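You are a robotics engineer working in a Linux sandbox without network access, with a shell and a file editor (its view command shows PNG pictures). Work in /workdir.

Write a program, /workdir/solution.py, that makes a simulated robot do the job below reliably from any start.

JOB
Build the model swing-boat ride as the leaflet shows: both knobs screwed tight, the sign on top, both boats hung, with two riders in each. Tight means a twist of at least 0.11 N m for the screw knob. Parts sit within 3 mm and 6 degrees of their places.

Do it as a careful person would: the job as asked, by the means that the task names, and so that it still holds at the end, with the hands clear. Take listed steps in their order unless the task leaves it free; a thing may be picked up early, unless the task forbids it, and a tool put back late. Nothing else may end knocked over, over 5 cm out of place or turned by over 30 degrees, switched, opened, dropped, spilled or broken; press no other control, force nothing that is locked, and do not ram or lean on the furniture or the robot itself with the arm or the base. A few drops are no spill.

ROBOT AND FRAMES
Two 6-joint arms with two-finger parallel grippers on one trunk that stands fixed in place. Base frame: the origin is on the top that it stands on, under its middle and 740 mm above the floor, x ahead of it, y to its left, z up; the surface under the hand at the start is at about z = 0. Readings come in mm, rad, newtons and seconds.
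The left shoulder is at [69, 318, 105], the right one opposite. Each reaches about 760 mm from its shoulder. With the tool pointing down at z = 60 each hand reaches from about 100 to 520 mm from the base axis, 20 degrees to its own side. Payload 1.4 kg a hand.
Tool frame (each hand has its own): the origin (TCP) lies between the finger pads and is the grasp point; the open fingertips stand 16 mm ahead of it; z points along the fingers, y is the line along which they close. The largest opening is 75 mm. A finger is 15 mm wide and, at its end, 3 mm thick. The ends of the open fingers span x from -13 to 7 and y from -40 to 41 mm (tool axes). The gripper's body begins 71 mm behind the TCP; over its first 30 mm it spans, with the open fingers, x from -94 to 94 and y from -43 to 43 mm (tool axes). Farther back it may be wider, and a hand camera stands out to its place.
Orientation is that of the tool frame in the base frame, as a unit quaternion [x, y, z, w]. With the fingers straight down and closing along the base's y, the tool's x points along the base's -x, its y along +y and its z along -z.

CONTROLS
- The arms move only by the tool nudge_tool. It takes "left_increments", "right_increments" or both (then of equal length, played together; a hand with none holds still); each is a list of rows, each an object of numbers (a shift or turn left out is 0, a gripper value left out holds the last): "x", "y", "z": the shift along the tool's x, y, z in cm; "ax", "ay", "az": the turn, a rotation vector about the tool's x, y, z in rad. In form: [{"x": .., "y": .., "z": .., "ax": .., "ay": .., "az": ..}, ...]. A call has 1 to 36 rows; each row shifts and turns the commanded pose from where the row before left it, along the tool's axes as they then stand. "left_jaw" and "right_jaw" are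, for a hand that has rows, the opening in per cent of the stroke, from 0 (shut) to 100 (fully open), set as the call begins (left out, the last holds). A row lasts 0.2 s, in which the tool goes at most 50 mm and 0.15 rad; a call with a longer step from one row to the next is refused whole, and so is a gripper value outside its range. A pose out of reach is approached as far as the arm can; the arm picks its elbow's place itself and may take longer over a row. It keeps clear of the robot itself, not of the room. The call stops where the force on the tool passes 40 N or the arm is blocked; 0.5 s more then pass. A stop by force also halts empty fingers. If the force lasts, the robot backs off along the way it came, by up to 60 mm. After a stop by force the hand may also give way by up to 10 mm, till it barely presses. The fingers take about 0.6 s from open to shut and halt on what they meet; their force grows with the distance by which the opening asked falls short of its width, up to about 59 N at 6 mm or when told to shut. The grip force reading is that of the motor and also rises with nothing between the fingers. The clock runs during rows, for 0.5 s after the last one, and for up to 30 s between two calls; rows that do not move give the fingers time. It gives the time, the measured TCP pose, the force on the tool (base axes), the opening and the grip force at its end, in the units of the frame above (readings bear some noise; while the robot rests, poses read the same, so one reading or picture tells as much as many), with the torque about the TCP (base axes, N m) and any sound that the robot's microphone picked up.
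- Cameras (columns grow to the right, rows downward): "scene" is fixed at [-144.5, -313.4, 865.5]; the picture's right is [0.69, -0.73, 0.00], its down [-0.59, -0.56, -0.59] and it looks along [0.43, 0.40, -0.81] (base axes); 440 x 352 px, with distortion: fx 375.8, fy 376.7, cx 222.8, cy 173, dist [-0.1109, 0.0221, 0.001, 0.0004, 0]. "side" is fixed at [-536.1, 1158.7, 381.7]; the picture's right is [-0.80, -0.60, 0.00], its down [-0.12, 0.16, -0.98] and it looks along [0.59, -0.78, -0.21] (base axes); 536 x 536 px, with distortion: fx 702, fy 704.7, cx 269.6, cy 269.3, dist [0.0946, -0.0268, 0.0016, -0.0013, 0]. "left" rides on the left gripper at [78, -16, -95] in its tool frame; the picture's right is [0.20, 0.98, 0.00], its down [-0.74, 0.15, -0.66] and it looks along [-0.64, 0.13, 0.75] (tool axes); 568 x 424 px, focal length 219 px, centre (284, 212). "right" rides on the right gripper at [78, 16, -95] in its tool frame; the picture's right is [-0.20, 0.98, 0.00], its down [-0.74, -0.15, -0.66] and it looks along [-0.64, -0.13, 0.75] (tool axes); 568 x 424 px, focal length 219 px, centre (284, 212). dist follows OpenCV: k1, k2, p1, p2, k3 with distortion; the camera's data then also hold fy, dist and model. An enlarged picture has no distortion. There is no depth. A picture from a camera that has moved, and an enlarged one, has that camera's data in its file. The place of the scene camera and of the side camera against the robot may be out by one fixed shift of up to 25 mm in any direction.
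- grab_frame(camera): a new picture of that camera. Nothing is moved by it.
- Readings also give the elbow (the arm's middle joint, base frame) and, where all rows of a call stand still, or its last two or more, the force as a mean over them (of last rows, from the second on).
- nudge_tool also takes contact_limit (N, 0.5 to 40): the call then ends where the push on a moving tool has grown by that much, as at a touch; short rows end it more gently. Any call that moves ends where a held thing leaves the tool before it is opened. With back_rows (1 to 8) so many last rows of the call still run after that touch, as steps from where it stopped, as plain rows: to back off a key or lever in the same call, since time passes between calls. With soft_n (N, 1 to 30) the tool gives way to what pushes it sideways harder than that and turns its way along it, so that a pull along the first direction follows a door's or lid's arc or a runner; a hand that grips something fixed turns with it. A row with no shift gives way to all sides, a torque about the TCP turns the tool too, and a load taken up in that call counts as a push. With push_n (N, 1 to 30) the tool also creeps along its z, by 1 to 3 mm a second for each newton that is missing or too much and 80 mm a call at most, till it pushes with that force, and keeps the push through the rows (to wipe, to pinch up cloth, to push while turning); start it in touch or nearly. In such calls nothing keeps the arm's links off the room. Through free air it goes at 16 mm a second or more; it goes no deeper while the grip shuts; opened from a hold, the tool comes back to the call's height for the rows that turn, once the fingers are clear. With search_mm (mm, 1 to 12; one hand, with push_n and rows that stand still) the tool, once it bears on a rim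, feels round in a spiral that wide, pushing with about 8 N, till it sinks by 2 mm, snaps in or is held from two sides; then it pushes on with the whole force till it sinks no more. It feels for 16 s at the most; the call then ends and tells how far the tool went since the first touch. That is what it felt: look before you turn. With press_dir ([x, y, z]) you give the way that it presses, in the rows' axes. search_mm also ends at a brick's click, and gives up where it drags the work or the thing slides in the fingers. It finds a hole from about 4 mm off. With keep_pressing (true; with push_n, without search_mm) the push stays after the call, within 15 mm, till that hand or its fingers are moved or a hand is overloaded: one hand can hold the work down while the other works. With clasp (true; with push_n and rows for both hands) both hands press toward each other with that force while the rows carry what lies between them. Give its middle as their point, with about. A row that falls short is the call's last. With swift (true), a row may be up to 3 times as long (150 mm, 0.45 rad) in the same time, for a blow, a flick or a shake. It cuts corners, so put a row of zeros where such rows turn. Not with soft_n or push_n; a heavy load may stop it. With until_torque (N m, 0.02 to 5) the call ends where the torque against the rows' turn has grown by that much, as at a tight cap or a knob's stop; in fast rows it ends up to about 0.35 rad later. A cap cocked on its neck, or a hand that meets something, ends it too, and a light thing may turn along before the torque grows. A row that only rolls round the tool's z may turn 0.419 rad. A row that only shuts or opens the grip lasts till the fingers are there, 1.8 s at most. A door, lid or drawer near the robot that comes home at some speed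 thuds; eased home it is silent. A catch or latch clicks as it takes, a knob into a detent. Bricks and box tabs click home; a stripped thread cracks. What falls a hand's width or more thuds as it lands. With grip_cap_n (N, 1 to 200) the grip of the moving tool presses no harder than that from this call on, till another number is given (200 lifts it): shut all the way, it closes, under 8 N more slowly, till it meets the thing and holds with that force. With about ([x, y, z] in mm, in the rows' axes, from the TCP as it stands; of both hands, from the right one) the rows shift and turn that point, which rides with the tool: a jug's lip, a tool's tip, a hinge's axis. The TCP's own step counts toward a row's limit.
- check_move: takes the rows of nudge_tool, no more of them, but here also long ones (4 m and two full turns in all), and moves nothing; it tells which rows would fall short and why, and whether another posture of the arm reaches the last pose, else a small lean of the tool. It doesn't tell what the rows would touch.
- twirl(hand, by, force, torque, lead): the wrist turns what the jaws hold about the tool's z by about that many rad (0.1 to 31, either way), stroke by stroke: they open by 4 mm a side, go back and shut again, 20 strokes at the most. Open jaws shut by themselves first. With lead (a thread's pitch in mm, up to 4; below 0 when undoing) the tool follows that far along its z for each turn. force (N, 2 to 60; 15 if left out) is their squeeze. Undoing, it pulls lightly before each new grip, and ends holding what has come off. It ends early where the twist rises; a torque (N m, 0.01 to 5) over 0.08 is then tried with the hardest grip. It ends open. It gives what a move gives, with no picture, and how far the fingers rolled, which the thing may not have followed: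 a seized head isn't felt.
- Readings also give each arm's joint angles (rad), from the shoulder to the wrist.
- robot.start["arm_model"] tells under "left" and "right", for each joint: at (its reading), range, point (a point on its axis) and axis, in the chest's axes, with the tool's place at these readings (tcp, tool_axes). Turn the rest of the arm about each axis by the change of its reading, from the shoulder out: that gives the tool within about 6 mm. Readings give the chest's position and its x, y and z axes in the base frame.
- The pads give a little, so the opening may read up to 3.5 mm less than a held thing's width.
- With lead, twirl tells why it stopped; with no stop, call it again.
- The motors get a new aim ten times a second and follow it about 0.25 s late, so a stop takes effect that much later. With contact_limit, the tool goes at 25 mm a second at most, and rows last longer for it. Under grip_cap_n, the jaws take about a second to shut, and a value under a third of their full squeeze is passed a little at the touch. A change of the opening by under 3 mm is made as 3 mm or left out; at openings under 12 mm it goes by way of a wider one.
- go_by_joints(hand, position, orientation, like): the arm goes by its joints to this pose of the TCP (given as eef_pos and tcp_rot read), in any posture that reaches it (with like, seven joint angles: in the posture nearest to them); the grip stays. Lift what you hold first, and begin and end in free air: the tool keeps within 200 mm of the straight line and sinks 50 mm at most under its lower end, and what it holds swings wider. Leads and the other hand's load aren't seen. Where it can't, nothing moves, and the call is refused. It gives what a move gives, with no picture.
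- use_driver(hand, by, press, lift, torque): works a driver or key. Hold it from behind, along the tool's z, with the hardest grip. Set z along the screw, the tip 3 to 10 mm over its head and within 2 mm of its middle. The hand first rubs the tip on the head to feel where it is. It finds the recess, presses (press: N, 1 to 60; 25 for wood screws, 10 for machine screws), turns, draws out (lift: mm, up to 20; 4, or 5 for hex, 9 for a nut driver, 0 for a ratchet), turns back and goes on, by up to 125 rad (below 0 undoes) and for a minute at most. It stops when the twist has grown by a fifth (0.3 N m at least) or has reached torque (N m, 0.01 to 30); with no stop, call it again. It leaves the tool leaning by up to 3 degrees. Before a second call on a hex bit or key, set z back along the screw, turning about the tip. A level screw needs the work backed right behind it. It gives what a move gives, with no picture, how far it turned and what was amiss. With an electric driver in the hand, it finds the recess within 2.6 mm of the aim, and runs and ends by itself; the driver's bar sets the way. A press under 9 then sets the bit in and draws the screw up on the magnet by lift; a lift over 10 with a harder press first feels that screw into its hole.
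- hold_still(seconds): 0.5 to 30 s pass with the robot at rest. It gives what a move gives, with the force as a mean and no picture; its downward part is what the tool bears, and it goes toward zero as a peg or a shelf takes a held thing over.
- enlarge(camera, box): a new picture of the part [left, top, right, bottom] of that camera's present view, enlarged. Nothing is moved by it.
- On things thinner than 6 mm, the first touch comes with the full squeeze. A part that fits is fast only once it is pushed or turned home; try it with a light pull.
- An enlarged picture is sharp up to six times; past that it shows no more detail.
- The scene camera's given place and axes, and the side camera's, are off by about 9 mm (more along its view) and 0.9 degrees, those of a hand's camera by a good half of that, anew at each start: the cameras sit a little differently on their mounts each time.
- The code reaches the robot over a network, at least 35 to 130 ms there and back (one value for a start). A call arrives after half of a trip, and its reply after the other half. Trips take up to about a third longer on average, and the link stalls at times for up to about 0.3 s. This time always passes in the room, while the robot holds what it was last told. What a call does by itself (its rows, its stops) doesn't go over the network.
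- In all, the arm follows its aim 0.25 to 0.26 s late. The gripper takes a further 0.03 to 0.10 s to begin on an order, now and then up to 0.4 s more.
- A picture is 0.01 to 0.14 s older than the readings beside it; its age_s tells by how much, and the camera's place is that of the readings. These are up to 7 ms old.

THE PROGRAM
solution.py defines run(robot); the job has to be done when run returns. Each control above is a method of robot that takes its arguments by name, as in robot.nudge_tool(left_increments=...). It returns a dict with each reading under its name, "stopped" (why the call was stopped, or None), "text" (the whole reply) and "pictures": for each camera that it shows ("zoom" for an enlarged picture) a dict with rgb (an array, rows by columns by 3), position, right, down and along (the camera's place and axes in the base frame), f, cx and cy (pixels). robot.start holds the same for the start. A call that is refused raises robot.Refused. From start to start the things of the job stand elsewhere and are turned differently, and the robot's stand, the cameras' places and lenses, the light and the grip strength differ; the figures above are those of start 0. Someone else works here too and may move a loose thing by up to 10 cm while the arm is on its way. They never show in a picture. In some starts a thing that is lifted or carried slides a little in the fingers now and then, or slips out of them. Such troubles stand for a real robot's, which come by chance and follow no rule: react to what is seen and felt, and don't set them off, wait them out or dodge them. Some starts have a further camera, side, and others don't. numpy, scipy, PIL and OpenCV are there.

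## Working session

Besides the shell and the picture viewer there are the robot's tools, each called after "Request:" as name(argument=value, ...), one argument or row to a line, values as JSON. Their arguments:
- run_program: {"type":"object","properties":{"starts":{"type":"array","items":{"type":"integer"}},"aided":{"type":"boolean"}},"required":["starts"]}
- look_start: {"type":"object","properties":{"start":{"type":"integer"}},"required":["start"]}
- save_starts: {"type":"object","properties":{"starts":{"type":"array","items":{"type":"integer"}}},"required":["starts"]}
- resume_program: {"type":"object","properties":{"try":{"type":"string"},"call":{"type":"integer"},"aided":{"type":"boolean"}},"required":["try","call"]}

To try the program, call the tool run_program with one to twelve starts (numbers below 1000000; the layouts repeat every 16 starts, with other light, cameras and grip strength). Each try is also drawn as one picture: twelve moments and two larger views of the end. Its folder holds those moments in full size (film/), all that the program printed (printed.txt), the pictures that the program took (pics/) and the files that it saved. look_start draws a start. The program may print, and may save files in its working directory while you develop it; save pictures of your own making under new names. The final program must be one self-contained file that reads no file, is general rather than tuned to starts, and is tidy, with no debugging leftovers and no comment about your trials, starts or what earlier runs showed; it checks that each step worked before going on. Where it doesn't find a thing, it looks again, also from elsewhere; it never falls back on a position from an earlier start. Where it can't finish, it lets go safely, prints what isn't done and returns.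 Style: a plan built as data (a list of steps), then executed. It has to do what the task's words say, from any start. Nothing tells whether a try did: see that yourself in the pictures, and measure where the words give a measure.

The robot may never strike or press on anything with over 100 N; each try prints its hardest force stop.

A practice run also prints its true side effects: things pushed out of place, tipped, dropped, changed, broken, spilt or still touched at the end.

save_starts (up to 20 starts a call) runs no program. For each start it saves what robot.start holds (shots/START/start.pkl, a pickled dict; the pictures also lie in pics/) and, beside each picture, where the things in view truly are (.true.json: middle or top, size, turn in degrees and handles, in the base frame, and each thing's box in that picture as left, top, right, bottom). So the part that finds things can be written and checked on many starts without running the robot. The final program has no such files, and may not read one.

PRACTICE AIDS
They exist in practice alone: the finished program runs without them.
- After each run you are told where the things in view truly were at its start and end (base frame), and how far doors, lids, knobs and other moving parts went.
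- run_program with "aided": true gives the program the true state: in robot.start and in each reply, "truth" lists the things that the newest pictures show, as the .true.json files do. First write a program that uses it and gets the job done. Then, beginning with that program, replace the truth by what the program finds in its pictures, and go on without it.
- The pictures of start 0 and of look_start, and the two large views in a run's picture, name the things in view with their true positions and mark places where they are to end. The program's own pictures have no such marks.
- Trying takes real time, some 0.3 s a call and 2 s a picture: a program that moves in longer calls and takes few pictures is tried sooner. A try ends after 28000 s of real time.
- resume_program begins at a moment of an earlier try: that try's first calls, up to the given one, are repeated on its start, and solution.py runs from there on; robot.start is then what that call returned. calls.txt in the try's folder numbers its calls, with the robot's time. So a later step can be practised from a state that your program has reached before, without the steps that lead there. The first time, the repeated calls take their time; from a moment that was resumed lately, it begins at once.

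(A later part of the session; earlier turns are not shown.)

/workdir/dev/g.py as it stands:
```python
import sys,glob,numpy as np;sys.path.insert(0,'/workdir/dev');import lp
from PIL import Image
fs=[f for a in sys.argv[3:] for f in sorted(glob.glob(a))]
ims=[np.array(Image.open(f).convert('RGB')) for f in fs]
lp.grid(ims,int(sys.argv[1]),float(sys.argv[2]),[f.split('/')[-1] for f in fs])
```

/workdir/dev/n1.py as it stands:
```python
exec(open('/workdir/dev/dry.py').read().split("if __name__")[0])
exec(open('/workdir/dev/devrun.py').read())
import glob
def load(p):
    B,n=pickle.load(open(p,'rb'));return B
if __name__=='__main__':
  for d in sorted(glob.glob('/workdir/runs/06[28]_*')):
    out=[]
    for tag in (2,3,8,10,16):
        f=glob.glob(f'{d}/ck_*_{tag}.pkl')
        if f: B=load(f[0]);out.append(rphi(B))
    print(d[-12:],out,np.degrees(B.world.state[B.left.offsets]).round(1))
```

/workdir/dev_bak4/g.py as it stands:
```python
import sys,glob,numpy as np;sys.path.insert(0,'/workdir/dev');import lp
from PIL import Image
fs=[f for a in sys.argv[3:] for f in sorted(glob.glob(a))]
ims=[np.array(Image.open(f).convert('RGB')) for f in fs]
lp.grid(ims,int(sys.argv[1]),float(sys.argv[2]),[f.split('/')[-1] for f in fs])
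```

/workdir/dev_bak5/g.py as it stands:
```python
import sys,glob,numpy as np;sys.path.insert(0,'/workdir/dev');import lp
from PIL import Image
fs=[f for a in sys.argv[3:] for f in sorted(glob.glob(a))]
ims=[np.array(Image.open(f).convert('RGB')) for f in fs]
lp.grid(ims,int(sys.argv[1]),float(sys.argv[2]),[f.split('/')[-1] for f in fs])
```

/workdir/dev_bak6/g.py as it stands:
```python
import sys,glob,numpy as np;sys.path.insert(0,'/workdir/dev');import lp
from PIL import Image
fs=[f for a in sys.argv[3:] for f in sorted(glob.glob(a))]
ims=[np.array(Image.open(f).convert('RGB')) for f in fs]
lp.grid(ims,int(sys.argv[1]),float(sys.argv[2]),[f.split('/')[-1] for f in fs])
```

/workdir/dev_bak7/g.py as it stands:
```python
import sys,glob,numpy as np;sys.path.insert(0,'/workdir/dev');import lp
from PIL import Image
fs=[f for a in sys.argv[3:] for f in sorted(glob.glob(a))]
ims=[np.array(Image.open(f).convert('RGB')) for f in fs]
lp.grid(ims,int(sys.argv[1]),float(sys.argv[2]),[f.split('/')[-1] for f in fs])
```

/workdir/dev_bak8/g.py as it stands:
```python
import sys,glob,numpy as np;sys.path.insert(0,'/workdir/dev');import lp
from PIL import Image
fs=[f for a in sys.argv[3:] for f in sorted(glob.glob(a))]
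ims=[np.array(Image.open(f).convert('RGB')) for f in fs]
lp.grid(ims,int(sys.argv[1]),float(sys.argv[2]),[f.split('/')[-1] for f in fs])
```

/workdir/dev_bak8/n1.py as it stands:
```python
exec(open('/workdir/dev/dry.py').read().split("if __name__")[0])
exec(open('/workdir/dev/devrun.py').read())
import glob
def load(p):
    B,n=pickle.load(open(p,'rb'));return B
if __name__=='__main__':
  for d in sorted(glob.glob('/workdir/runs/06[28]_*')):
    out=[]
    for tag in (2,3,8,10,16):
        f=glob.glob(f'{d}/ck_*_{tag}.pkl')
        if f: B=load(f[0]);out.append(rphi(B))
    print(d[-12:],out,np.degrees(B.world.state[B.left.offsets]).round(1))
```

Request:
run_program(
  starts=[524,525,526,527,528,529,530,531,532,533,534,536],
  aided=true,
)

```text
start 524: the program ran to its end; ended at 1718 s after 983 calls; force stops 0; side effects: none; picture: runs/070_start524/film.png
truly, at the start (base frame, mm): ride base middle [329.0, 139.0, 11.0], turned -96.0 degrees; a-frame middle [392.0, 474.0, 91.0], turned -81.0 degrees; a-frame middle [406.0, 376.0, 91.0], turned -81.0 degrees; cross beam middle [213.0, 417.0, 34.0], turned -81.0 degrees; swing boat middle [397.0, -86.0, 88.0], turned -89.0 degrees; swing boat middle [399.0, -186.0, 88.0], turned -89.0 degrees; rider doll middle [227.0, -75.0, 39.0], turned -89.0 degrees; rider doll middle [228.0, -130.0, 39.0], turned -89.0 degrees; rider doll middle [229.0, -185.0, 39.0], turned -89.0 degrees; rider doll middle [231.0, -240.0, 39.0], turned -89.0 degrees; ride sign middle [294.0, -158.0, 33.0], turned -89.0 degrees; screw knob middle [278.0, 457.0, 34.0], turned -81.0 degrees; screw knob middle [293.0, 359.0, 34.0], turned -81.0 degrees; boat board middle [329.0, -158.0, 10.0], turned -89.0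 degrees; frame board middle [322.0, 434.0, 14.0], turned -81.0 degrees; swing-boat ride leaflet middle [598.0, 91.0, 133.0], turned -92.0 degrees
truly, at the end (base frame, mm): ride base middle [296.0, 152.0, 11.0], turned -69.0 degrees; a-frame middle [260.0, 245.0, 93.0], turned 110.0 degrees; a-frame middle [331.0, 58.0, 93.0], turned -69.0 degrees; cross beam middle [296.0, 151.0, 163.0], turned 111.0 degrees; swing boat middle [313.0, 105.0, 124.0], turned -69.0 degrees; swing boat middle [278.0, 197.0, 124.0], turned -70.0 degrees; rider doll middle [340.0, 115.0, 85.0], turned 112.0 degrees; rider doll middle [287.0, 95.0, 86.0], turned 67.0 degrees; rider doll middle [304.0, 207.0, 85.0], turned -95.0 degrees; rider doll middle [249.0, 188.0, 86.0], turned 49.0 degrees; ride sign middle [296.0, 151.0, 181.0], turned -68.0 degrees; screw knob middle [260.0, 245.0, 183.0], turned -106.0 degrees; screw knob middle [331.0, 58.0, 183.0], turned -118.0 degrees; frame board middle [322.0, 434.0, 14.0], turned -81.0 degrees
DONE [] 983 calls 1403 s

start 525: the program ran to its end; ended at 1692 s after 991 calls; force stops 0; side effects: none; picture: runs/070_start525/film.png
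truly, at the start (base frame, mm): ride base middle [272.0, 217.0, 11.0], turned -113.0 degrees; a-frame middle [355.0, 548.0, 91.0], turned -95.0 degrees; a-frame middle [346.0, 448.0, 91.0], turned -95.0 degrees; cross beam middle [168.0, 534.0, 34.0], turned -95.0 degrees; swing boat middle [350.0, 5.0, 88.0], turned -90.0 degrees; swing boat middle [350.0, -95.0, 88.0], turned -90.0 degrees; rider doll middle [180.0, 20.0, 39.0], turned -90.0 degrees; rider doll middle [180.0, -35.0, 39.0], turned -90.0 degrees; rider doll middle [180.0, -90.0, 39.0], turned -90.0 degrees; rider doll middle [180.0, -145.0, 39.0], turned -90.0 degrees; ride sign middle [245.0, -65.0, 33.0], turned -90.0 degrees; screw knob middle [240.0, 558.0, 34.0], turned -95.0 degrees; screw knob middle [232.0, 458.0, 34.0], turned -95.0 degrees; swing-boat ride leaflet middle [554.0, 228.0, 133.0], turned -87.0 degrees; frame board middle [277.0, 524.0, 14.0], turned -95.0 degrees; boat board middle [280.0, -65.0, 10.0], turned -90.0 degrees
truly, at the end (base frame, mm): ride base middle [281.0, 212.0, 11.0], turned -62.0 degrees; a-frame middle [234.0, 300.0, 93.0], turned 118.0 degrees; a-frame middle [327.0, 124.0, 93.0], turned 118.0 degrees; cross beam middle [280.0, 212.0, 163.0], turned 118.0 degrees; swing boat middle [303.0, 168.0, 124.0], turned -62.0 degrees; swing boat middle [257.0, 257.0, 124.0], turned -62.0 degrees; rider doll middle [329.0, 181.0, 85.0], turned 105.0 degrees; rider doll middle [278.0, 155.0, 85.0], turned -51.0 degrees; rider doll middle [284.0, 271.0, 86.0], turned -106.0 degrees; rider doll middle [232.0, 244.0, 85.0], turned 93.0 degrees; ride sign middle [281.0, 212.0, 181.0], turned -62.0 degrees; screw knob middle [234.0, 300.0, 183.0], turned -68.0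 degrees; screw knob middle [327.0, 124.0, 183.0], turned -133.0 degrees; frame board middle [277.0, 524.0, 14.0], turned -95.0 degrees
DONE [] 991 calls 1336 s

start 526: the program ran to its end; ended at 1619 s after 945 calls; force stops 0; side effects: none; picture: runs/070_start526/film.png
truly, at the start (base frame, mm): ride base middle [327.0, 184.0, 11.0], turned -84.0 degrees; a-frame middle [387.0, 491.0, 91.0], turned -94.0 degrees; a-frame middle [380.0, 391.0, 91.0], turned -94.0 degrees; cross beam middle [201.0, 474.0, 34.0], turned -94.0 degrees; swing boat middle [403.0, -30.0, 88.0], turned -92.0 degrees; swing boat middle [398.0, -130.0, 88.0], turned -92.0 degrees; rider doll middle [233.0, -8.0, 39.0], turned -92.0 degrees; rider doll middle [231.0, -63.0, 39.0], turned -92.0 degrees; rider doll middle [229.0, -118.0, 39.0], turned -92.0 degrees; rider doll middle [226.0, -173.0, 39.0], turned -92.0 degrees; ride sign middle [295.0, -96.0, 33.0], turned -92.0 degrees; screw knob middle [273.0, 499.0, 34.0], turned -94.0 degrees; screw knob middle [265.0, 399.0, 34.0], turned -94.0 degrees; frame board middle [310.0, 466.0, 14.0], turned -94.0 degrees; boat board middle [330.0, -97.0, 10.0], turned -92.0 degrees
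truly, at the end (base frame, mm): ride base middle [313.0, 195.0, 11.0], turned -61.0 degrees; a-frame middle [264.0, 283.0, 93.0], turned 118.0 degrees; a-frame middle [361.0, 107.0, 93.0], turned 119.0 degrees; cross beam middle [313.0, 195.0, 163.0], turned 119.0 degrees; swing boat middle [337.0, 150.0, 124.0], turned -61.0 degrees; swing boat middle [287.0, 239.0, 124.0], turned -61.0 degrees; rider doll middle [362.0, 165.0, 85.0], turned 105.0 degrees; rider doll middle [311.0, 136.0, 85.0], turned -56.0 degrees; rider doll middle [312.0, 252.0, 84.0], turned 103.0 degrees; rider doll middle [261.0, 224.0, 86.0], turned 91.0 degrees; ride sign middle [313.0, 195.0, 181.0], turned -61.0 degrees; screw knob middle [264.0, 283.0, 183.0], turned -111.0 degrees; screw knob middle [361.0, 107.0, 183.0], turned -120.0 degrees; frame board middle [310.0, 466.0, 14.0], turned -94.0 degrees
mount far rider of the left boat: the rider can't be brought to its place as it is held
   recover at 831
DONE [] 945 calls 1316 s

start 527: the program ran to its end; ended at 1818 s after 1068 calls; force stops 0; side effects: none; picture: runs/070_start527/film.png
truly, at the start (base frame, mm): ride base middle [270.0, 80.0, 11.0], turned -63.0 degrees; a-frame middle [376.0, 423.0, 91.0], turned -88.0 degrees; a-frame middle [379.0, 323.0, 91.0], turned -88.0 degrees; cross beam middle [192.0, 386.0, 34.0], turned -88.0 degrees; swing boat middle [394.0, -163.0, 88.0], turned -88.0 degrees; swing boat middle [397.0, -262.0, 88.0], turned -88.0 degrees; rider doll middle [223.0, -153.0, 39.0], turned -88.0 degrees; rider doll middle [225.0, -208.0, 39.0], turned -88.0 degrees; rider doll middle [227.0, -263.0, 39.0], turned -88.0 degrees; rider doll middle [229.0, -318.0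, 39.0], turned -88.0 degrees; ride sign middle [291.0, -236.0, 33.0], turned -88.0 degrees; screw knob middle [261.0, 419.0, 34.0], turned -88.0 degrees; screw knob middle [265.0, 319.0, 34.0], turned -88.0 degrees; boat board middle [326.0, -235.0, 10.0], turned -88.0 degrees; frame board middle [302.0, 390.0, 14.0], turned -88.0 degrees
truly, at the end (base frame, mm): ride base middle [261.0, 96.0, 11.0], turned -78.0 degrees; a-frame middle [240.0, 193.0, 93.0], turned 102.0 degrees; a-frame middle [282.0, -1.0, 93.0], turned -78.0 degrees; cross beam middle [261.0, 96.0, 163.0], turned 103.0 degrees; swing boat middle [272.0, 47.0, 124.0], turned -77.0 degrees; swing boat middle [251.0, 145.0, 124.0], turned -77.0 degrees; rider doll middle [300.0, 53.0, 85.0], turned 113.0 degrees; rider doll middle [244.0, 41.0, 86.0], turned -13.0 degrees; rider doll middle [279.0, 152.0, 86.0], turned -158.0 degrees; rider doll middle [223.0, 139.0, 85.0], turned 17.0 degrees; ride sign middle [262.0, 96.0, 181.0], turned -78.0 degrees; screw knob middle [240.0, 193.0, 183.0], turned 98.0 degrees; screw knob middle [282.0, -1.0, 183.0], turned -110.0 degrees; frame board middle [302.0, 390.0, 14.0], turned -88.0 degrees; boat board middle [326.0, -235.0, 10.0], turned -88.0 degrees
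DONE [] 1068 calls 1499 s

start 528: the program ran to its end; ended at 1794 s after 1030 calls; force stops 0; side effects: none; picture: runs/070_start528/film.png
truly, at the start (base frame, mm): ride base middle [338.0, 174.0, 11.0], turned -79.0 degrees; a-frame middle [374.0, 496.0, 91.0], turned -100.0 degrees; a-frame middle [357.0, 398.0, 91.0], turned -100.0 degrees; cross beam middle [187.0, 499.0, 34.0], turned -100.0 degrees; swing boat middle [389.0, -34.0, 88.0], turned -85.0 degrees; swing boat middle [398.0, -134.0, 88.0], turned -85.0 degrees; rider doll middle [218.0, -35.0, 39.0], turned -85.0 degrees; rider doll middle [223.0, -90.0, 39.0], turned -85.0 degrees; rider doll middle [228.0, -145.0, 39.0], turned -85.0 degrees; rider doll middle [234.0, -199.0, 39.0], turned -85.0 degrees; ride sign middle [291.0, -114.0, 33.0], turned -85.0 degrees; screw knob middle [261.0, 516.0, 34.0], turned -100.0 degrees; screw knob middle [244.0, 418.0, 34.0], turned -100.0 degrees; frame board middle [295.0, 480.0, 14.0], turned -100.0 degrees; boat board middle [326.0, -111.0, 10.0], turned -85.0 degrees
truly, at the end (base frame, mm): ride base middle [292.0, 206.0, 11.0], turned -56.0 degrees; a-frame middle [236.0, 289.0, 93.0], turned 123.0 degrees; a-frame middle [347.0, 123.0, 93.0], turned 124.0 degrees; cross beam middle [292.0, 205.0, 163.0], turned 124.0 degrees; swing boat middle [319.0, 163.0, 124.0], turned -56.0 degrees; swing boat middle [262.0, 247.0, 124.0], turned -56.0 degrees; rider doll middle [343.0, 180.0, 85.0], turned 139.0 degrees; rider doll middle [295.0, 147.0, 86.0], turned -50.0 degrees; rider doll middle [286.0, 263.0, 85.0], turned -94.0 degrees; rider doll middle [238.0, 231.0, 86.0], turned -91.0 degrees; ride sign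 middle [292.0, 206.0, 181.0], turned -55.0 degrees; screw knob middle [236.0, 289.0, 183.0], turned -123.0 degrees; screw knob middle [347.0, 123.0, 183.0], turned -127.0 degrees; frame board middle [295.0, 480.0, 14.0], turned -100.0 degrees
   regain at 793 true-est [ 0.2 -0.7 -0.2] tilt 1
DONE [] 1030 calls 1423 s

start 529: the program ran to its end; ended at 1671 s after 949 calls; force stops 0; side effects: none; picture: runs/070_start529/film.png
truly, at the start (base frame, mm): ride base middle [274.0, 270.0, 11.0], turned -81.0 degrees; a-frame middle [329.0, 589.0, 91.0], turned -87.0 degrees; a-frame middle [334.0, 490.0, 91.0], turned -87.0 degrees; cross beam middle [146.0, 550.0, 34.0], turned -87.0 degrees; swing boat middle [350.0, 55.0, 88.0], turned -90.0 degrees; swing boat middle [350.0, -45.0, 88.0], turned -90.0 degrees; rider doll middle [180.0, 70.0, 39.0], turned -90.0 degrees; rider doll middle [180.0, 15.0, 39.0], turned -90.0 degrees; rider doll middle [180.0, -40.0, 39.0], turned -90.0 degrees; rider doll middle [180.0, -95.0, 39.0], turned -90.0 degrees; ride sign middle [245.0, -15.0, 33.0], turned -90.0 degrees; screw knob middle [214.0, 584.0, 34.0], turned -87.0 degrees; screw knob middle [219.0, 484.0, 34.0], turned -87.0 degrees; swing-boat ride leaflet middle [545.0, 254.0, 133.0], turned -91.0 degrees; frame board middle [256.0, 556.0, 14.0], turned -87.0 degrees; boat board middle [280.0, -15.0, 10.0], turned -90.0 degrees
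truly, at the end (base frame, mm): ride base middle [294.0, 274.0, 11.0], turned -55.0 degrees; a-frame middle [237.0, 357.0, 93.0], turned 124.0 degrees; a-frame middle [351.0, 193.0, 93.0], turned 125.0 degrees; cross beam middle [293.0, 275.0, 163.0], turned 125.0 degrees; swing boat middle [322.0, 234.0, 124.0], turned -55.0 degrees; swing boat middle [264.0, 315.0, 124.0], turned -55.0 degrees; rider doll middle [346.0, 251.0, 85.0], turned 122.0 degrees; rider doll middle [299.0, 216.0, 85.0], turned -47.0 degrees; rider doll middle [287.0, 331.0, 84.0], turned 107.0 degrees; rider doll middle [240.0, 297.0, 86.0], turned -34.0 degrees; ride sign middle [294.0, 275.0, 181.0], turned -55.0 degrees; screw knob middle [237.0, 357.0, 183.0], turned 115.0 degrees; screw knob middle [351.0, 193.0, 183.0], turned 38.0 degrees; frame board middle [256.0, 556.0, 14.0], turned -87.0 degrees
DONE [] 949 calls 1358 s

start 530: the program ran to its end; ended at 1802 s after 1064 calls; force stops 0; side effects: none; picture: runs/070_start530/film.png
truly, at the start (base frame, mm): ride base middle [336.0, 77.0, 11.0], turned -89.0 degrees; a-frame middle [380.0, 386.0, 91.0], turned -93.0 degrees; a-frame middle [375.0, 286.0, 91.0], turned -93.0 degrees; cross beam middle [194.0, 365.0, 34.0], turned -93.0 degrees; swing boat middle [395.0, -138.0, 88.0], turned -87.0 degrees; swing boat middle [401.0, -238.0, 88.0], turned -87.0 degrees; rider doll middle [224.0, -133.0, 39.0], turned -87.0 degrees; rider doll middle [227.0, -188.0, 39.0], turned -87.0 degrees; rider doll middle [231.0, -243.0, 39.0], turned -87.0 degrees; rider doll middle [234.0, -298.0, 39.0], turned -87.0 degrees; ride sign middle [294.0, -214.0, 33.0], turned -87.0 degrees; screw knob middle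 [265.0, 392.0, 34.0], turned -93.0 degrees; screw knob middle [260.0, 292.0, 34.0], turned -93.0 degrees; boat board middle [329.0, -212.0, 10.0], turned -87.0 degrees; frame board middle [304.0, 360.0, 14.0], turned -93.0 degrees; swing-boat ride leaflet middle [612.0, 62.0, 133.0], turned -91.0 degrees
truly, at the end (base frame, mm): ride base middle [258.0, 94.0, 11.0], turned -80.0 degrees; a-frame middle [241.0, 192.0, 93.0], turned 100.0 degrees; a-frame middle [276.0, -4.0, 93.0], turned -80.0 degrees; cross beam middle [259.0, 94.0, 163.0], turned 100.0 degrees; swing boat middle [267.0, 46.0, 124.0], turned -80.0 degrees; swing boat middle [249.0, 144.0, 124.0], turned -80.0 degrees; rider doll middle [296.0, 50.0, 85.0], turned 125.0 degrees; rider doll middle [277.0, 148.0, 85.0], turned -95.0 degrees; rider doll middle [219.0, 139.0, 86.0], turned 126.0 degrees; ride sign middle [259.0, 94.0, 181.0], turned -80.0 degrees; screw knob middle [241.0, 192.0, 183.0], turned 54.0 degrees; screw knob middle [276.0, -4.0, 183.0], turned -112.0 degrees; frame board middle [304.0, 360.0, 14.0], turned -93.0 degrees; boat board middle [329.0, -212.0, 10.0], turned -87.0 degrees
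truly, parts that move: brown carton back bottom flap turns from 90 (shut) to 0 (open) degrees: 0 at the start, 0 to 0 on the way, 0 at the end; brown carton right bottom flap turns from 90 (shut) to 0 (open) degrees: -0 at the start, -0 to -0 on the way, -0 at the end
DONE [] 1064 calls 1497 s

start 531: the program ran to its end; ended at 1684 s after 986 calls; force stops 0; side effects: none; picture: runs/070_start531/film.png
truly, at the start (base frame, mm): ride base middle [325.0, 174.0, 11.0], turned -90.0 degrees; a-frame middle [396.0, 476.0, 91.0], turned -95.0 degrees; a-frame middle [388.0, 376.0, 91.0], turned -95.0 degrees; cross beam middle [210.0, 461.0, 34.0], turned -95.0 degrees; swing boat middle [400.0, -45.0, 88.0], turned -90.0 degrees; swing boat middle [400.0, -145.0, 88.0], turned -90.0 degrees; rider doll middle [230.0, -30.0, 39.0], turned -90.0 degrees; rider doll middle [230.0, -85.0, 39.0], turned -90.0 degrees; rider doll middle [230.0, -140.0, 39.0], turned -90.0 degrees; rider doll middle [230.0, -195.0, 39.0], turned -90.0 degrees; ride sign middle [295.0, -115.0, 33.0], turned -90.0 degrees; screw knob middle [282.0, 485.0, 34.0], turned -95.0 degrees; screw knob middle [273.0, 386.0, 34.0], turned -95.0 degrees; boat board middle [330.0, -115.0, 10.0], turned -90.0 degrees; frame board middle [319.0, 452.0, 14.0], turned -95.0 degrees
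truly, at the end (base frame, mm): ride base middle [302.0, 175.0, 11.0], turned -66.0 degrees; a-frame middle [261.0, 266.0, 93.0], turned 114.0 degrees; a-frame middle [342.0, 84.0, 93.0], turned -66.0 degrees; cross beam middle [301.0, 176.0, 163.0], turned 114.0 degrees; swing boat middle [321.0, 130.0, 124.0], turned -66.0 degrees; swing boat middle [282.0, 221.0, 124.0], turned -66.0 degrees; rider doll middle [348.0, 141.0, 85.0], turned 100.0 degrees; rider doll middle [295.0, 118.0, 85.0], turned -69.0 degrees; rider doll middle [308.0, 232.0, 85.0], turned 120.0 degrees; rider doll middle [256.0, 210.0, 85.0], turned 16.0 degrees; ride sign middle [302.0, 175.0, 181.0], turned -65.0 degrees; screw knob middle [261.0, 266.0, 183.0], turned -173.0 degrees; screw knob middle [342.0, 84.0, 183.0], turned 122.0 degrees; frame board middle [319.0, 452.0, 14.0], turned -95.0 degrees
DONE [] 986 calls 1357 s

start 532: the program ran to its end; ended at 1723 s after 993 calls; force stops 0; side effects: none; picture: runs/070_start532/film.png
truly, at the start (base frame, mm): ride base middle [285.0, 182.0, 11.0], turned -89.0 degrees; a-frame middle [368.0, 519.0, 91.0], turned -77.0 degrees; a-frame middle [390.0, 422.0, 91.0], turned -77.0 degrees; cross beam middle [194.0, 447.0, 34.0], turned -77.0 degrees; swing boat middle [399.0, -34.0, 88.0], turned -93.0 degrees; swing boat middle [394.0, -134.0, 88.0], turned -93.0 degrees; rider doll middle [230.0, -11.0, 39.0], turned -93.0 degrees; rider doll middle [227.0, -66.0, 39.0], turned -93.0 degrees; rider doll middle [225.0, -121.0, 39.0], turned -93.0 degrees; rider doll middle [222.0, -176.0, 39.0], turned -93.0 degrees; ride sign middle [291.0, -99.0, 33.0], turned -93.0 degrees; screw knob middle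 [256.0, 493.0, 34.0], turned -77.0 degrees; screw knob middle [279.0, 395.0, 34.0], turned -77.0 degrees; frame board middle [301.0, 473.0, 14.0], turned -77.0 degrees; boat board middle [326.0, -101.0, 10.0], turned -93.0 degrees
truly, at the end (base frame, mm): ride base middle [310.0, 182.0, 11.0], turned -69.0 degrees; a-frame middle [274.0, 275.0, 93.0], turned 111.0 degrees; a-frame middle [347.0, 89.0, 93.0], turned -69.0 degrees; cross beam middle [311.0, 182.0, 163.0], turned 112.0 degrees; swing boat middle [329.0, 135.0, 124.0], turned -68.0 degrees; swing boat middle [291.0, 228.0, 124.0], turned -68.0 degrees; rider doll middle [356.0, 146.0, 85.0], turned 97.0 degrees; rider doll middle [303.0, 124.0, 85.0], turned -68.0 degrees; rider doll middle [263.0, 217.0, 86.0], turned -84.0 degrees; rider doll middle [317.0, 238.0, 85.0], turned -94.0 degrees; ride sign middle [311.0, 181.0, 181.0], turned -68.0 degrees; screw knob middle [274.0, 275.0, 183.0], turned 131.0 degrees; screw knob middle [347.0, 89.0, 183.0], turned 65.0 degrees; frame board middle [301.0, 473.0, 14.0], turned -77.0 degrees
mount far rider of the left boat: the rider can't be brought to its place as it is held
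   recover at 867
DONE [] 993 calls 1386 s

start 533: the program ran to its end; ended at 1552 s after 908 calls; force stops 0; side effects: none; picture: runs/070_start533/film.png
truly, at the start (base frame, mm): ride base middle [297.0, 271.0, 11.0], turned -97.0 degrees; a-frame middle [384.0, 596.0, 91.0], turned -82.0 degrees; a-frame middle [397.0, 497.0, 91.0], turned -82.0 degrees; cross beam middle [205.0, 542.0, 34.0], turned -82.0 degrees; swing boat middle [400.0, 57.0, 88.0], turned -88.0 degrees; swing boat middle [404.0, -43.0, 88.0], turned -88.0 degrees; rider doll middle [229.0, 65.0, 39.0], turned -88.0 degrees; rider doll middle [231.0, 10.0, 39.0], turned -88.0 degrees; rider doll middle [234.0, -45.0, 39.0], turned -88.0 degrees; rider doll middle [236.0, -100.0, 39.0], turned -88.0 degrees; ride sign middle [298.0, -18.0, 33.0], turned -88.0 degrees; screw knob middle [270.0, 581.0, 34.0], turned -82.0 degrees; screw knob middle [283.0, 482.0, 34.0], turned -82.0 degrees; swing-boat ride leaflet middle [598.0, 305.0, 133.0], turned -91.0 degrees; frame board middle [314.0, 557.0, 14.0], turned -82.0 degrees; boat board middle [333.0, -16.0, 10.0], turned -88.0 degrees
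truly, at the end (base frame, mm): ride base middle [324.0, 260.0, 11.0], turned -49.0 degrees; a-frame middle [258.0, 335.0, 93.0], turned 131.0 degrees; a-frame middle [391.0, 186.0, 93.0], turned 131.0 degrees; cross beam middle [325.0, 260.0, 163.0], turned 132.0 degrees; swing boat middle [358.0, 223.0, 124.0], turned -48.0 degrees; swing boat middle [290.0, 297.0, 124.0], turned -48.0 degrees; rider doll middle [379.0, 242.0, 85.0], turned 117.0 degrees; rider doll middle [337.0, 203.0, 86.0], turned -48.0 degrees; rider doll middle [311.0, 315.0, 85.0], turned 128.0 degrees; rider doll middle [268.0, 277.0, 86.0], turned -42.0 degrees; ride sign middle [325.0, 260.0, 181.0], turned -48.0 degrees; screw knob middle [258.0, 335.0, 183.0], turned -34.0 degrees; screw knob middle [391.0, 186.0, 183.0], turned -130.0 degrees; frame board middle [314.0, 557.0, 14.0], turned -82.0 degrees
truly, parts that move: brown carton front bottom flap turns from 90 (shut) to 0 (open) degrees: 0 at the start, 0 to 0 on the way, 0 at the end
DONE [] 908 calls 1244 s

start 534: the program ran to its end; ended at 1847 s after 1034 calls; force stops 0; side effects: none; picture: runs/070_start534/film.png
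truly, at the start (base frame, mm): ride base middle [263.0, 163.0, 11.0], turned -107.0 degrees; a-frame middle [395.0, 508.0, 91.0], turned -84.0 degrees; a-frame middle [406.0, 409.0, 91.0], turned -84.0 degrees; cross beam middle [214.0, 458.0, 34.0], turned -84.0 degrees; swing boat middle [395.0, -78.0, 88.0], turned -86.0 degrees; swing boat middle [402.0, -177.0, 88.0], turned -86.0 degrees; rider doll middle [225.0, -74.0, 39.0], turned -86.0 degrees; rider doll middle [229.0, -129.0, 39.0], turned -86.0 degrees; rider doll middle [232.0, -184.0, 39.0], turned -86.0 degrees; rider doll middle [236.0, -239.0, 39.0], turned -86.0 degrees; ride sign middle [295.0, -155.0, 33.0], turned -86.0 degrees; screw knob middle [280.0, 495.0, 34.0], turned -84.0 degrees; screw knob middle [292.0, 396.0, 34.0], turned -84.0 degrees; boat board middle [330.0, -152.0, 10.0], turned -86.0 degrees; frame board middle [323.0, 470.0, 14.0], turned -84.0 degrees; brown carton left bottom flap middle [320.0, 680.0, -242.0], turned to 0.0 degrees (shut 90.0, open 0.0)
truly, at the end (base frame, mm): ride base middle [271.0, 156.0, 11.0], turned -69.0 degrees; a-frame middle [234.0, 249.0, 93.0], turned 111.0 degrees; a-frame middle [307.0, 64.0, 93.0], turned -68.0 degrees; cross beam middle [270.0, 157.0, 163.0], turned 111.0 degrees; swing boat middle [288.0, 111.0, 124.0], turned -69.0 degrees; swing boat middle [251.0, 202.0, 124.0], turned -69.0 degrees; rider doll middle [315.0, 121.0, 85.0], turned 108.0 degrees; rider doll middle [260.0, 100.0, 85.0], turned 80.0 degrees; rider doll middle [278.0, 212.0, 84.0], turned -92.0 degrees; rider doll middle [224.0, 191.0, 86.0], turned 83.0 degrees; ride sign middle [270.0, 157.0, 181.0], turned -68.0 degrees; screw knob middle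 [234.0, 249.0, 183.0], turned 129.0 degrees; screw knob middle [307.0, 64.0, 183.0], turned 88.0 degrees; frame board middle [323.0, 470.0, 14.0], turned -84.0 degrees
truly, parts that move: brown carton left bottom flap turns from 90 (shut) to 0 (open) degrees: 0 at the start, 0 to 0 on the way, 0 at the end; brown carton front bottom flap turns from 90 (shut) to 0 (open) degrees: 0 at the start, 0 to 0 on the way, 0 at the end
DONE [] 1034 calls 1453 s

start 536: the program ran to its end; ended at 1683 s after 973 calls; force stops 0; side effects: none; picture: runs/070_start536/film.png
truly, at the start (base frame, mm): ride base middle [229.0, 178.0, 11.0], turned -91.0 degrees; a-frame middle [345.0, 497.0, 91.0], turned -99.0 degrees; a-frame middle [328.0, 398.0, 91.0], turned -99.0 degrees; cross beam middle [157.0, 497.0, 34.0], turned -99.0 degrees; swing boat middle [345.0, -23.0, 88.0], turned -88.0 degrees; swing boat middle [348.0, -123.0, 88.0], turned -88.0 degrees; rider doll middle [175.0, -13.0, 39.0], turned -88.0 degrees; rider doll middle [177.0, -68.0, 39.0], turned -88.0 degrees; rider doll middle [178.0, -123.0, 39.0], turned -88.0 degrees; rider doll middle [180.0, -178.0, 39.0], turned -88.0 degrees; ride sign middle [242.0, -96.0, 33.0], turned -88.0 degrees; screw knob middle [231.0, 515.0, 34.0], turned -99.0 degrees; screw knob middle [215.0, 417.0, 34.0], turned -99.0 degrees; swing-boat ride leaflet middle [556.0, 150.0, 133.0], turned -92.0 degrees; frame board middle [266.0, 479.0, 14.0], turned -99.0 degrees; boat board middle [277.0, -95.0, 10.0], turned -88.0 degrees
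truly, at the end (base frame, mm): ride base middle [297.0, 190.0, 11.0], turned -65.0 degrees; a-frame middle [254.0, 280.0, 93.0], turned 115.0 degrees; a-frame middle [340.0, 100.0, 93.0], turned 115.0 degrees; cross beam middle [297.0, 190.0, 163.0], turned 115.0 degrees; swing boat middle [318.0, 144.0, 124.0], turned -65.0 degrees; swing boat middle [276.0, 235.0, 124.0], turned -65.0 degrees; rider doll middle [345.0, 157.0, 85.0], turned 105.0 degrees; rider doll middle [292.0, 132.0, 86.0], turned -50.0 degrees; rider doll middle [303.0, 248.0, 86.0], turned 130.0 degrees; rider doll middle [250.0, 222.0, 85.0], turned 81.0 degrees; ride sign middle [297.0, 190.0, 181.0], turned -64.0 degrees; screw knob middle [254.0, 280.0, 183.0], turned -174.0 degrees; screw knob middle [340.0, 100.0, 183.0], turned -174.0 degrees; frame board middle [266.0, 479.0, 14.0], turned -99.0 degrees
   # 105 STOPPED stopped in row 8 (left hand): the held thing left the tool; the commanded pose is now the measured one
mount left A-frame: the left arm stopped: stopped in row 8 (left hand): the held thing left the tool; the commanded pose is now the measured one
   recover at 105
   regain at 744 true-est [-0.8 -0.  -1. ] tilt 6
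DONE [] 973 calls 1393 s
```

```bash
cd /workdir/runs; cat /tmp/dry9.txt; ls 070_start530/film | tail -5; grep "accept" 070_start530/notes.txt | tail -5; cd ../dev; sed -i "s/06\[28\]_/070_/; s/(2,3,8,10,16)/(2,3,8,10,11,17)/" n1.py; python3 n1.py
```

```text
 0 (305, 35) (285, 52) moved 20 17 sw120t40 sw110t40 Lboa/t40 Lboa/t65 Lrid/t0 Lrid/t-5 Lrid/t-5 Rrid/t0 Lrid/t-5 537 192
 1 (216, 17) (223, 47) moved 9 29 sw110t35 sw80t35 Lboa/t45 Lboa/t40 Lrid/t0 Lrid/t-5 Lrid/t0 Lrid/t-5 507 126
 2 (355, 40) (294, 56) moved 73 9 sw120t40 sw110t40 Lboa/t65 Rboa/t20 Lboa/t50 Lrid/t-5 Rrid/t0 Lrid/t-5 Rrid/t0 Lrid/t0 Rrid/t0 Lrid/t-5 623 145
 3 (293, 25) (277, 44) moved 17 17 sw120t40 sw100t40 | Lboa/t40 Lboa/t65 Lrid/t0 Lrid/t-5 Lrid/t-5 Lrid/t-15 485 46
 4 (254, 29) (273, 51) moved 23 25 sw120t40 sw100t40 Lboa/t40 Lboa/t60 Lrid/t0 Lrid/t-5 Lrid/t-5 Lrid/t-15 502 45
 5 (239, 0) (269, 53) moved 31 53 sw120t40 sw100t35 Lboa/t45 Lboa/t40 Lrid/t0 Lrid/t-5 Lrid/t0 Lrid/t-5 498 40
 6 (245, 17) (272, 54) moved 27 37 sw120t40 sw100t35 Lboa/t50 Rboa/t25 Lboa/t40 Lrid/t0 Lrid/t-5 Lrid/t-15 Rrid/t0 Lrid/t0 568 65
 7 (248, 25) (262, 50) moved 14 25 sw120t40 sw100t35 Lboa/t40 Lboa/t45 Lrid/t0 Lrid/t-5 Lrid/t0 Lrid/t-5 498 50
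 8 (208, 35) (257, 50) moved 64 25 sw120t40 sw100t40 Lboa/t40 Lboa/t60 Lrid/t0 Lrid/t-5 Lrid/t-5 Lrid/t-10 506 169
 9 (265, 34) (273, 51) moved 9 17 sw120t40 sw100t40 Lboa/t45 Lboa/t65 Lrid/t0 Lrid/t-5 Lrid/t-5 Rrid/t0 Lrid/t-5 535 129
 10 (266, 23) (265, 50) moved 6 25 sw120t40 sw100t35 Lboa/t40 Lboa/t40 Lrid/t0 Lrid/t-5 Lrid/t0 Lrid/t-5 498 128
 11 (266, 7) (271, 50) moved 12 45 sw120t40 sw100t35 Lboa/t40 Lboa/t40 Lrid/t0 Lrid/t-5 Lrid/t0 Lrid/t-5 504 44
 12 (314, 25) (280, 52) moved 35 25 sw120t40 sw100t40 Lboa/t50 Rboa/t20 Lboa/t20 Lrid/t0 Lrid/t-5 Lrid/t-10 Rrid/t0 Lrid/t-5 571 40
 13 (228, -2) (248, 49) moved 23 53 sw110t35 sw90t30 Lboa/t45 Lboa/t45 Lrid/t0 Lrid/t-5 Lrid/t0 Lrid/t-5 498 37
 14 (291, 29) (282, 55) moved 10 25 sw120t40 sw100t35 Lboa/t50 Lboa/t60 Lrid/t0 Lrid/t-5 Lrid/t-5 Lrid/t-10 500 38
 15 (304, 73) (285, 55) moved 19 -19 sw120t40 sw100t35 Lboa/t65 Rboa/t20 Lboa/t50 Lrid/t-5 Rrid/t0 Lrid/t-5 Rrid/t0 Lrid/t0 Rrid/t0 Lrid/t-5 625 82
07_863s.png
08_1065s.png
09_1309s.png
10_1617s.png
11_1802s.png
  accept 780 0.73 true-est [0.5 0.6 0.4] tilt 0
  accept 828 0.61 true-est [ 0.8  0.5 -0.4] tilt 2
  accept 900 0.68 true-est [ 1.  -0.2  0.6] tilt 1
  accept 975 0.54 true-est [ 0.9  0.9 -0.1] tilt 3
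  accept 1047 0.57 true-est [-0.   0.4 -0.2] tilt 2
070_start524 [(313, 24), (280, 60), (284, 55), (278, 53), (278, 53), (280, 52)] [-0.4  0.4  0.5  0.7  0.  -0.6]
070_start525 [(225, -1), (240, 57), (235, 51), (234, 48), (234, 48), (234, 48)] [ 1.8  0.4  0.8 -1.5 -0.9 -0.8]
070_start526 [(284, 30), (272, 61), (278, 55), (274, 51), (274, 51), (274, 52)] [ 0.2  0.2  0.7  3.7 -0.   0.3]
070_start527 [(304, 72), (290, 65), (292, 60), (286, 56), (286, 56), (287, 57)] [ 3.2  0.2 -0.   0.   2.   1.7]
070_start528 [(347, 30), (291, 61), (298, 50), (287, 44), (285, 53), (286, 53)] [ 6.7  0.2  0.  -2.5  0.7 -0.7]
070_start529 [(191, 18), (212, 51), (211, 45), (206, 42), (206, 42), (206, 42)] [-2.9  0.2  0.6  2.9 -0.8  1.9]
070_start530 [(367, 39), (304, 64), (303, 58), (298, 55), (298, 55), (299, 55)] [ 3.3 -0.1 -0.   2.5 -3.   0.6]
070_start531 [(292, 23), (277, 60), (278, 52), (274, 49), (274, 49), (274, 49)] [-2.3 -0.4  0.5 -2.2 -2.7 -2.4]
070_start532 [(244, 30), (265, 59), (267, 49), (263, 47), (263, 47), (263, 47)] [-0.3  0.1  0.5  3.4  1.5  2.3]
070_start533 [(229, 1), (259, 59), (255, 54), (254, 52), (254, 52), (254, 52)] [ 1.  -0.1  0.6  2.6  1.8 -0.6]
070_start534 [(262, 12), (276, 60), (280, 55), (273, 52), (273, 52), (274, 52)] [ 1.2  0.1 -0.5  0.3 -1.1 -0. ]
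070_start536 [(198, 34), (256, 59), (258, 54), (250, 49), (250, 49), (250, 49)] [-1.5  0.1  0.2 -3.5  1.1 -3.2]
```

View /workdir/runs/070_start530/film.png

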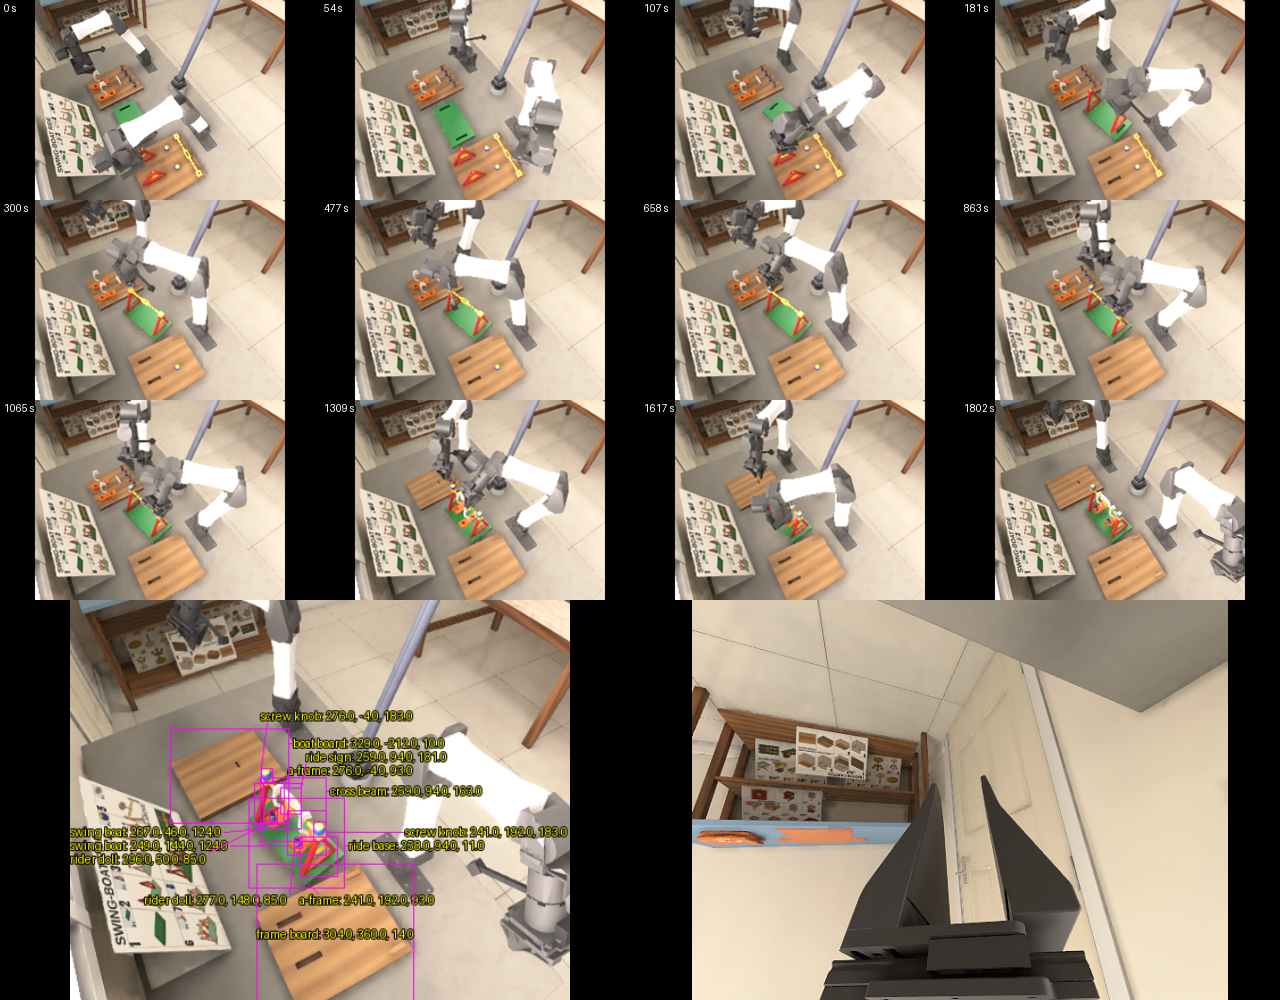

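```bash
cd /workdir/runs/070_start536; awk '/^STEP left A-frame/,/^STEP cross/' notes.txt | cut -c1-170 | head -32; sed -n 98,108p calls.txt; cd ../070_start530; ls d10[4-6]*; python3 ../../dev/g.py 3 0.9 $(ls d105* d106* | tail -6)
```

```text
STEP left A-frame 93 239
  grasp 93 left frame [324. 520.  20.] 180 30 27
  check 96 frame
    97 boa98 fra82 bea82 kno94 
    98 boa99 fra99 
    100 boa97 fra99 
    103 boa99 fra88 bea73 kno87 
  width 27.0
  RECOVER 105
    110 boa77 bea76 kno93 
   adopt 110 frame [328. 524.  20.] 0 True [326. 521.  91.] 0 true-est [ 0.4 -3.4 -0.2] tilt 0
    113 boa99 fra77 bea82 kno81 kno73 
  grasp 113 left frame [326. 520.  20.] 180 30 27
  check 116 frame
    117 boa98 fra88 bea80 kno93 
    118 boa98 fra99 
    120 boa97 fra99 
    123 boa99 fra92 bea76 kno92 
  width 27.0
    127 boa98 fra*86 bea75 kno83 true-est [-0.  -1.6 -0.6] tilt 0
  check 129 base
    130 bas98 boa96 boa73 fra80 fra*68 boa67 boa59 rid63 rid69 rid58 rid53 sig68 true-est [ 0.5 -0.6 -0.1] tilt 0
    132 bas99 boa100 fra8 fra*77 boa50 kno79 kno100 true-est [ 0.6 -0.7 -0.5] tilt 0
  ways 4 [(1, -1), (1, 1), (-1, -1), (-1, 1)]
    136 bas99 boa89 boa88 fra51 fra*73 boa83 boa58 rid79 rid63 rid76 rid25 sig68 true-est [-0.1 -0.9 -0. ] tilt 9
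      off 138 [-0.7  0.9 10.1]
      off 138 [-0.7  0.9 10.1]
      off 139 [-0.1 -0.3  4.9]
      off 139 [-0.1 -0.3  4.9]
    144 bas97 boa95 boa57 fra83 fra*76 boa66 boa45 rid67 rid46 rid55 rid58 sig66 true-est [ 0.1 -0.4 -0.3] tilt 0
      off 144 [ 0.1 -0.4  0.3]
    150 bas99 boa90 boa91 fra62 fra85 boa78 boa58 rid67 rid78 rid57 rid37 sig73 kno32 kno41 
98 172.0 s enlarge
99 173.5 s nudge_tool
100 173.6 s enlarge
101 174.6 s nudge_tool
102 174.7 s grab_frame
103 174.8 s enlarge
104 176.0 s nudge_tool
105 178.5 s nudge_tool
106 179.5 s nudge_tool
107 180.5 s nudge_tool
108 183.5 s nudge_tool
d1041_0_l.jpg
d1041_1_l.jpg
d1041_2_l.jpg
d1047_0_l.jpg
d1047_1_l.jpg
d1047_2_l.jpg
d1052_0_l.jpg
d1052_1_l.jpg
d1052_2_l.jpg
d1057_0_l.jpg
d1057_1_l.jpg
d1057_2_l.jpgls: cannot access 'd106*': No such file or directory
```

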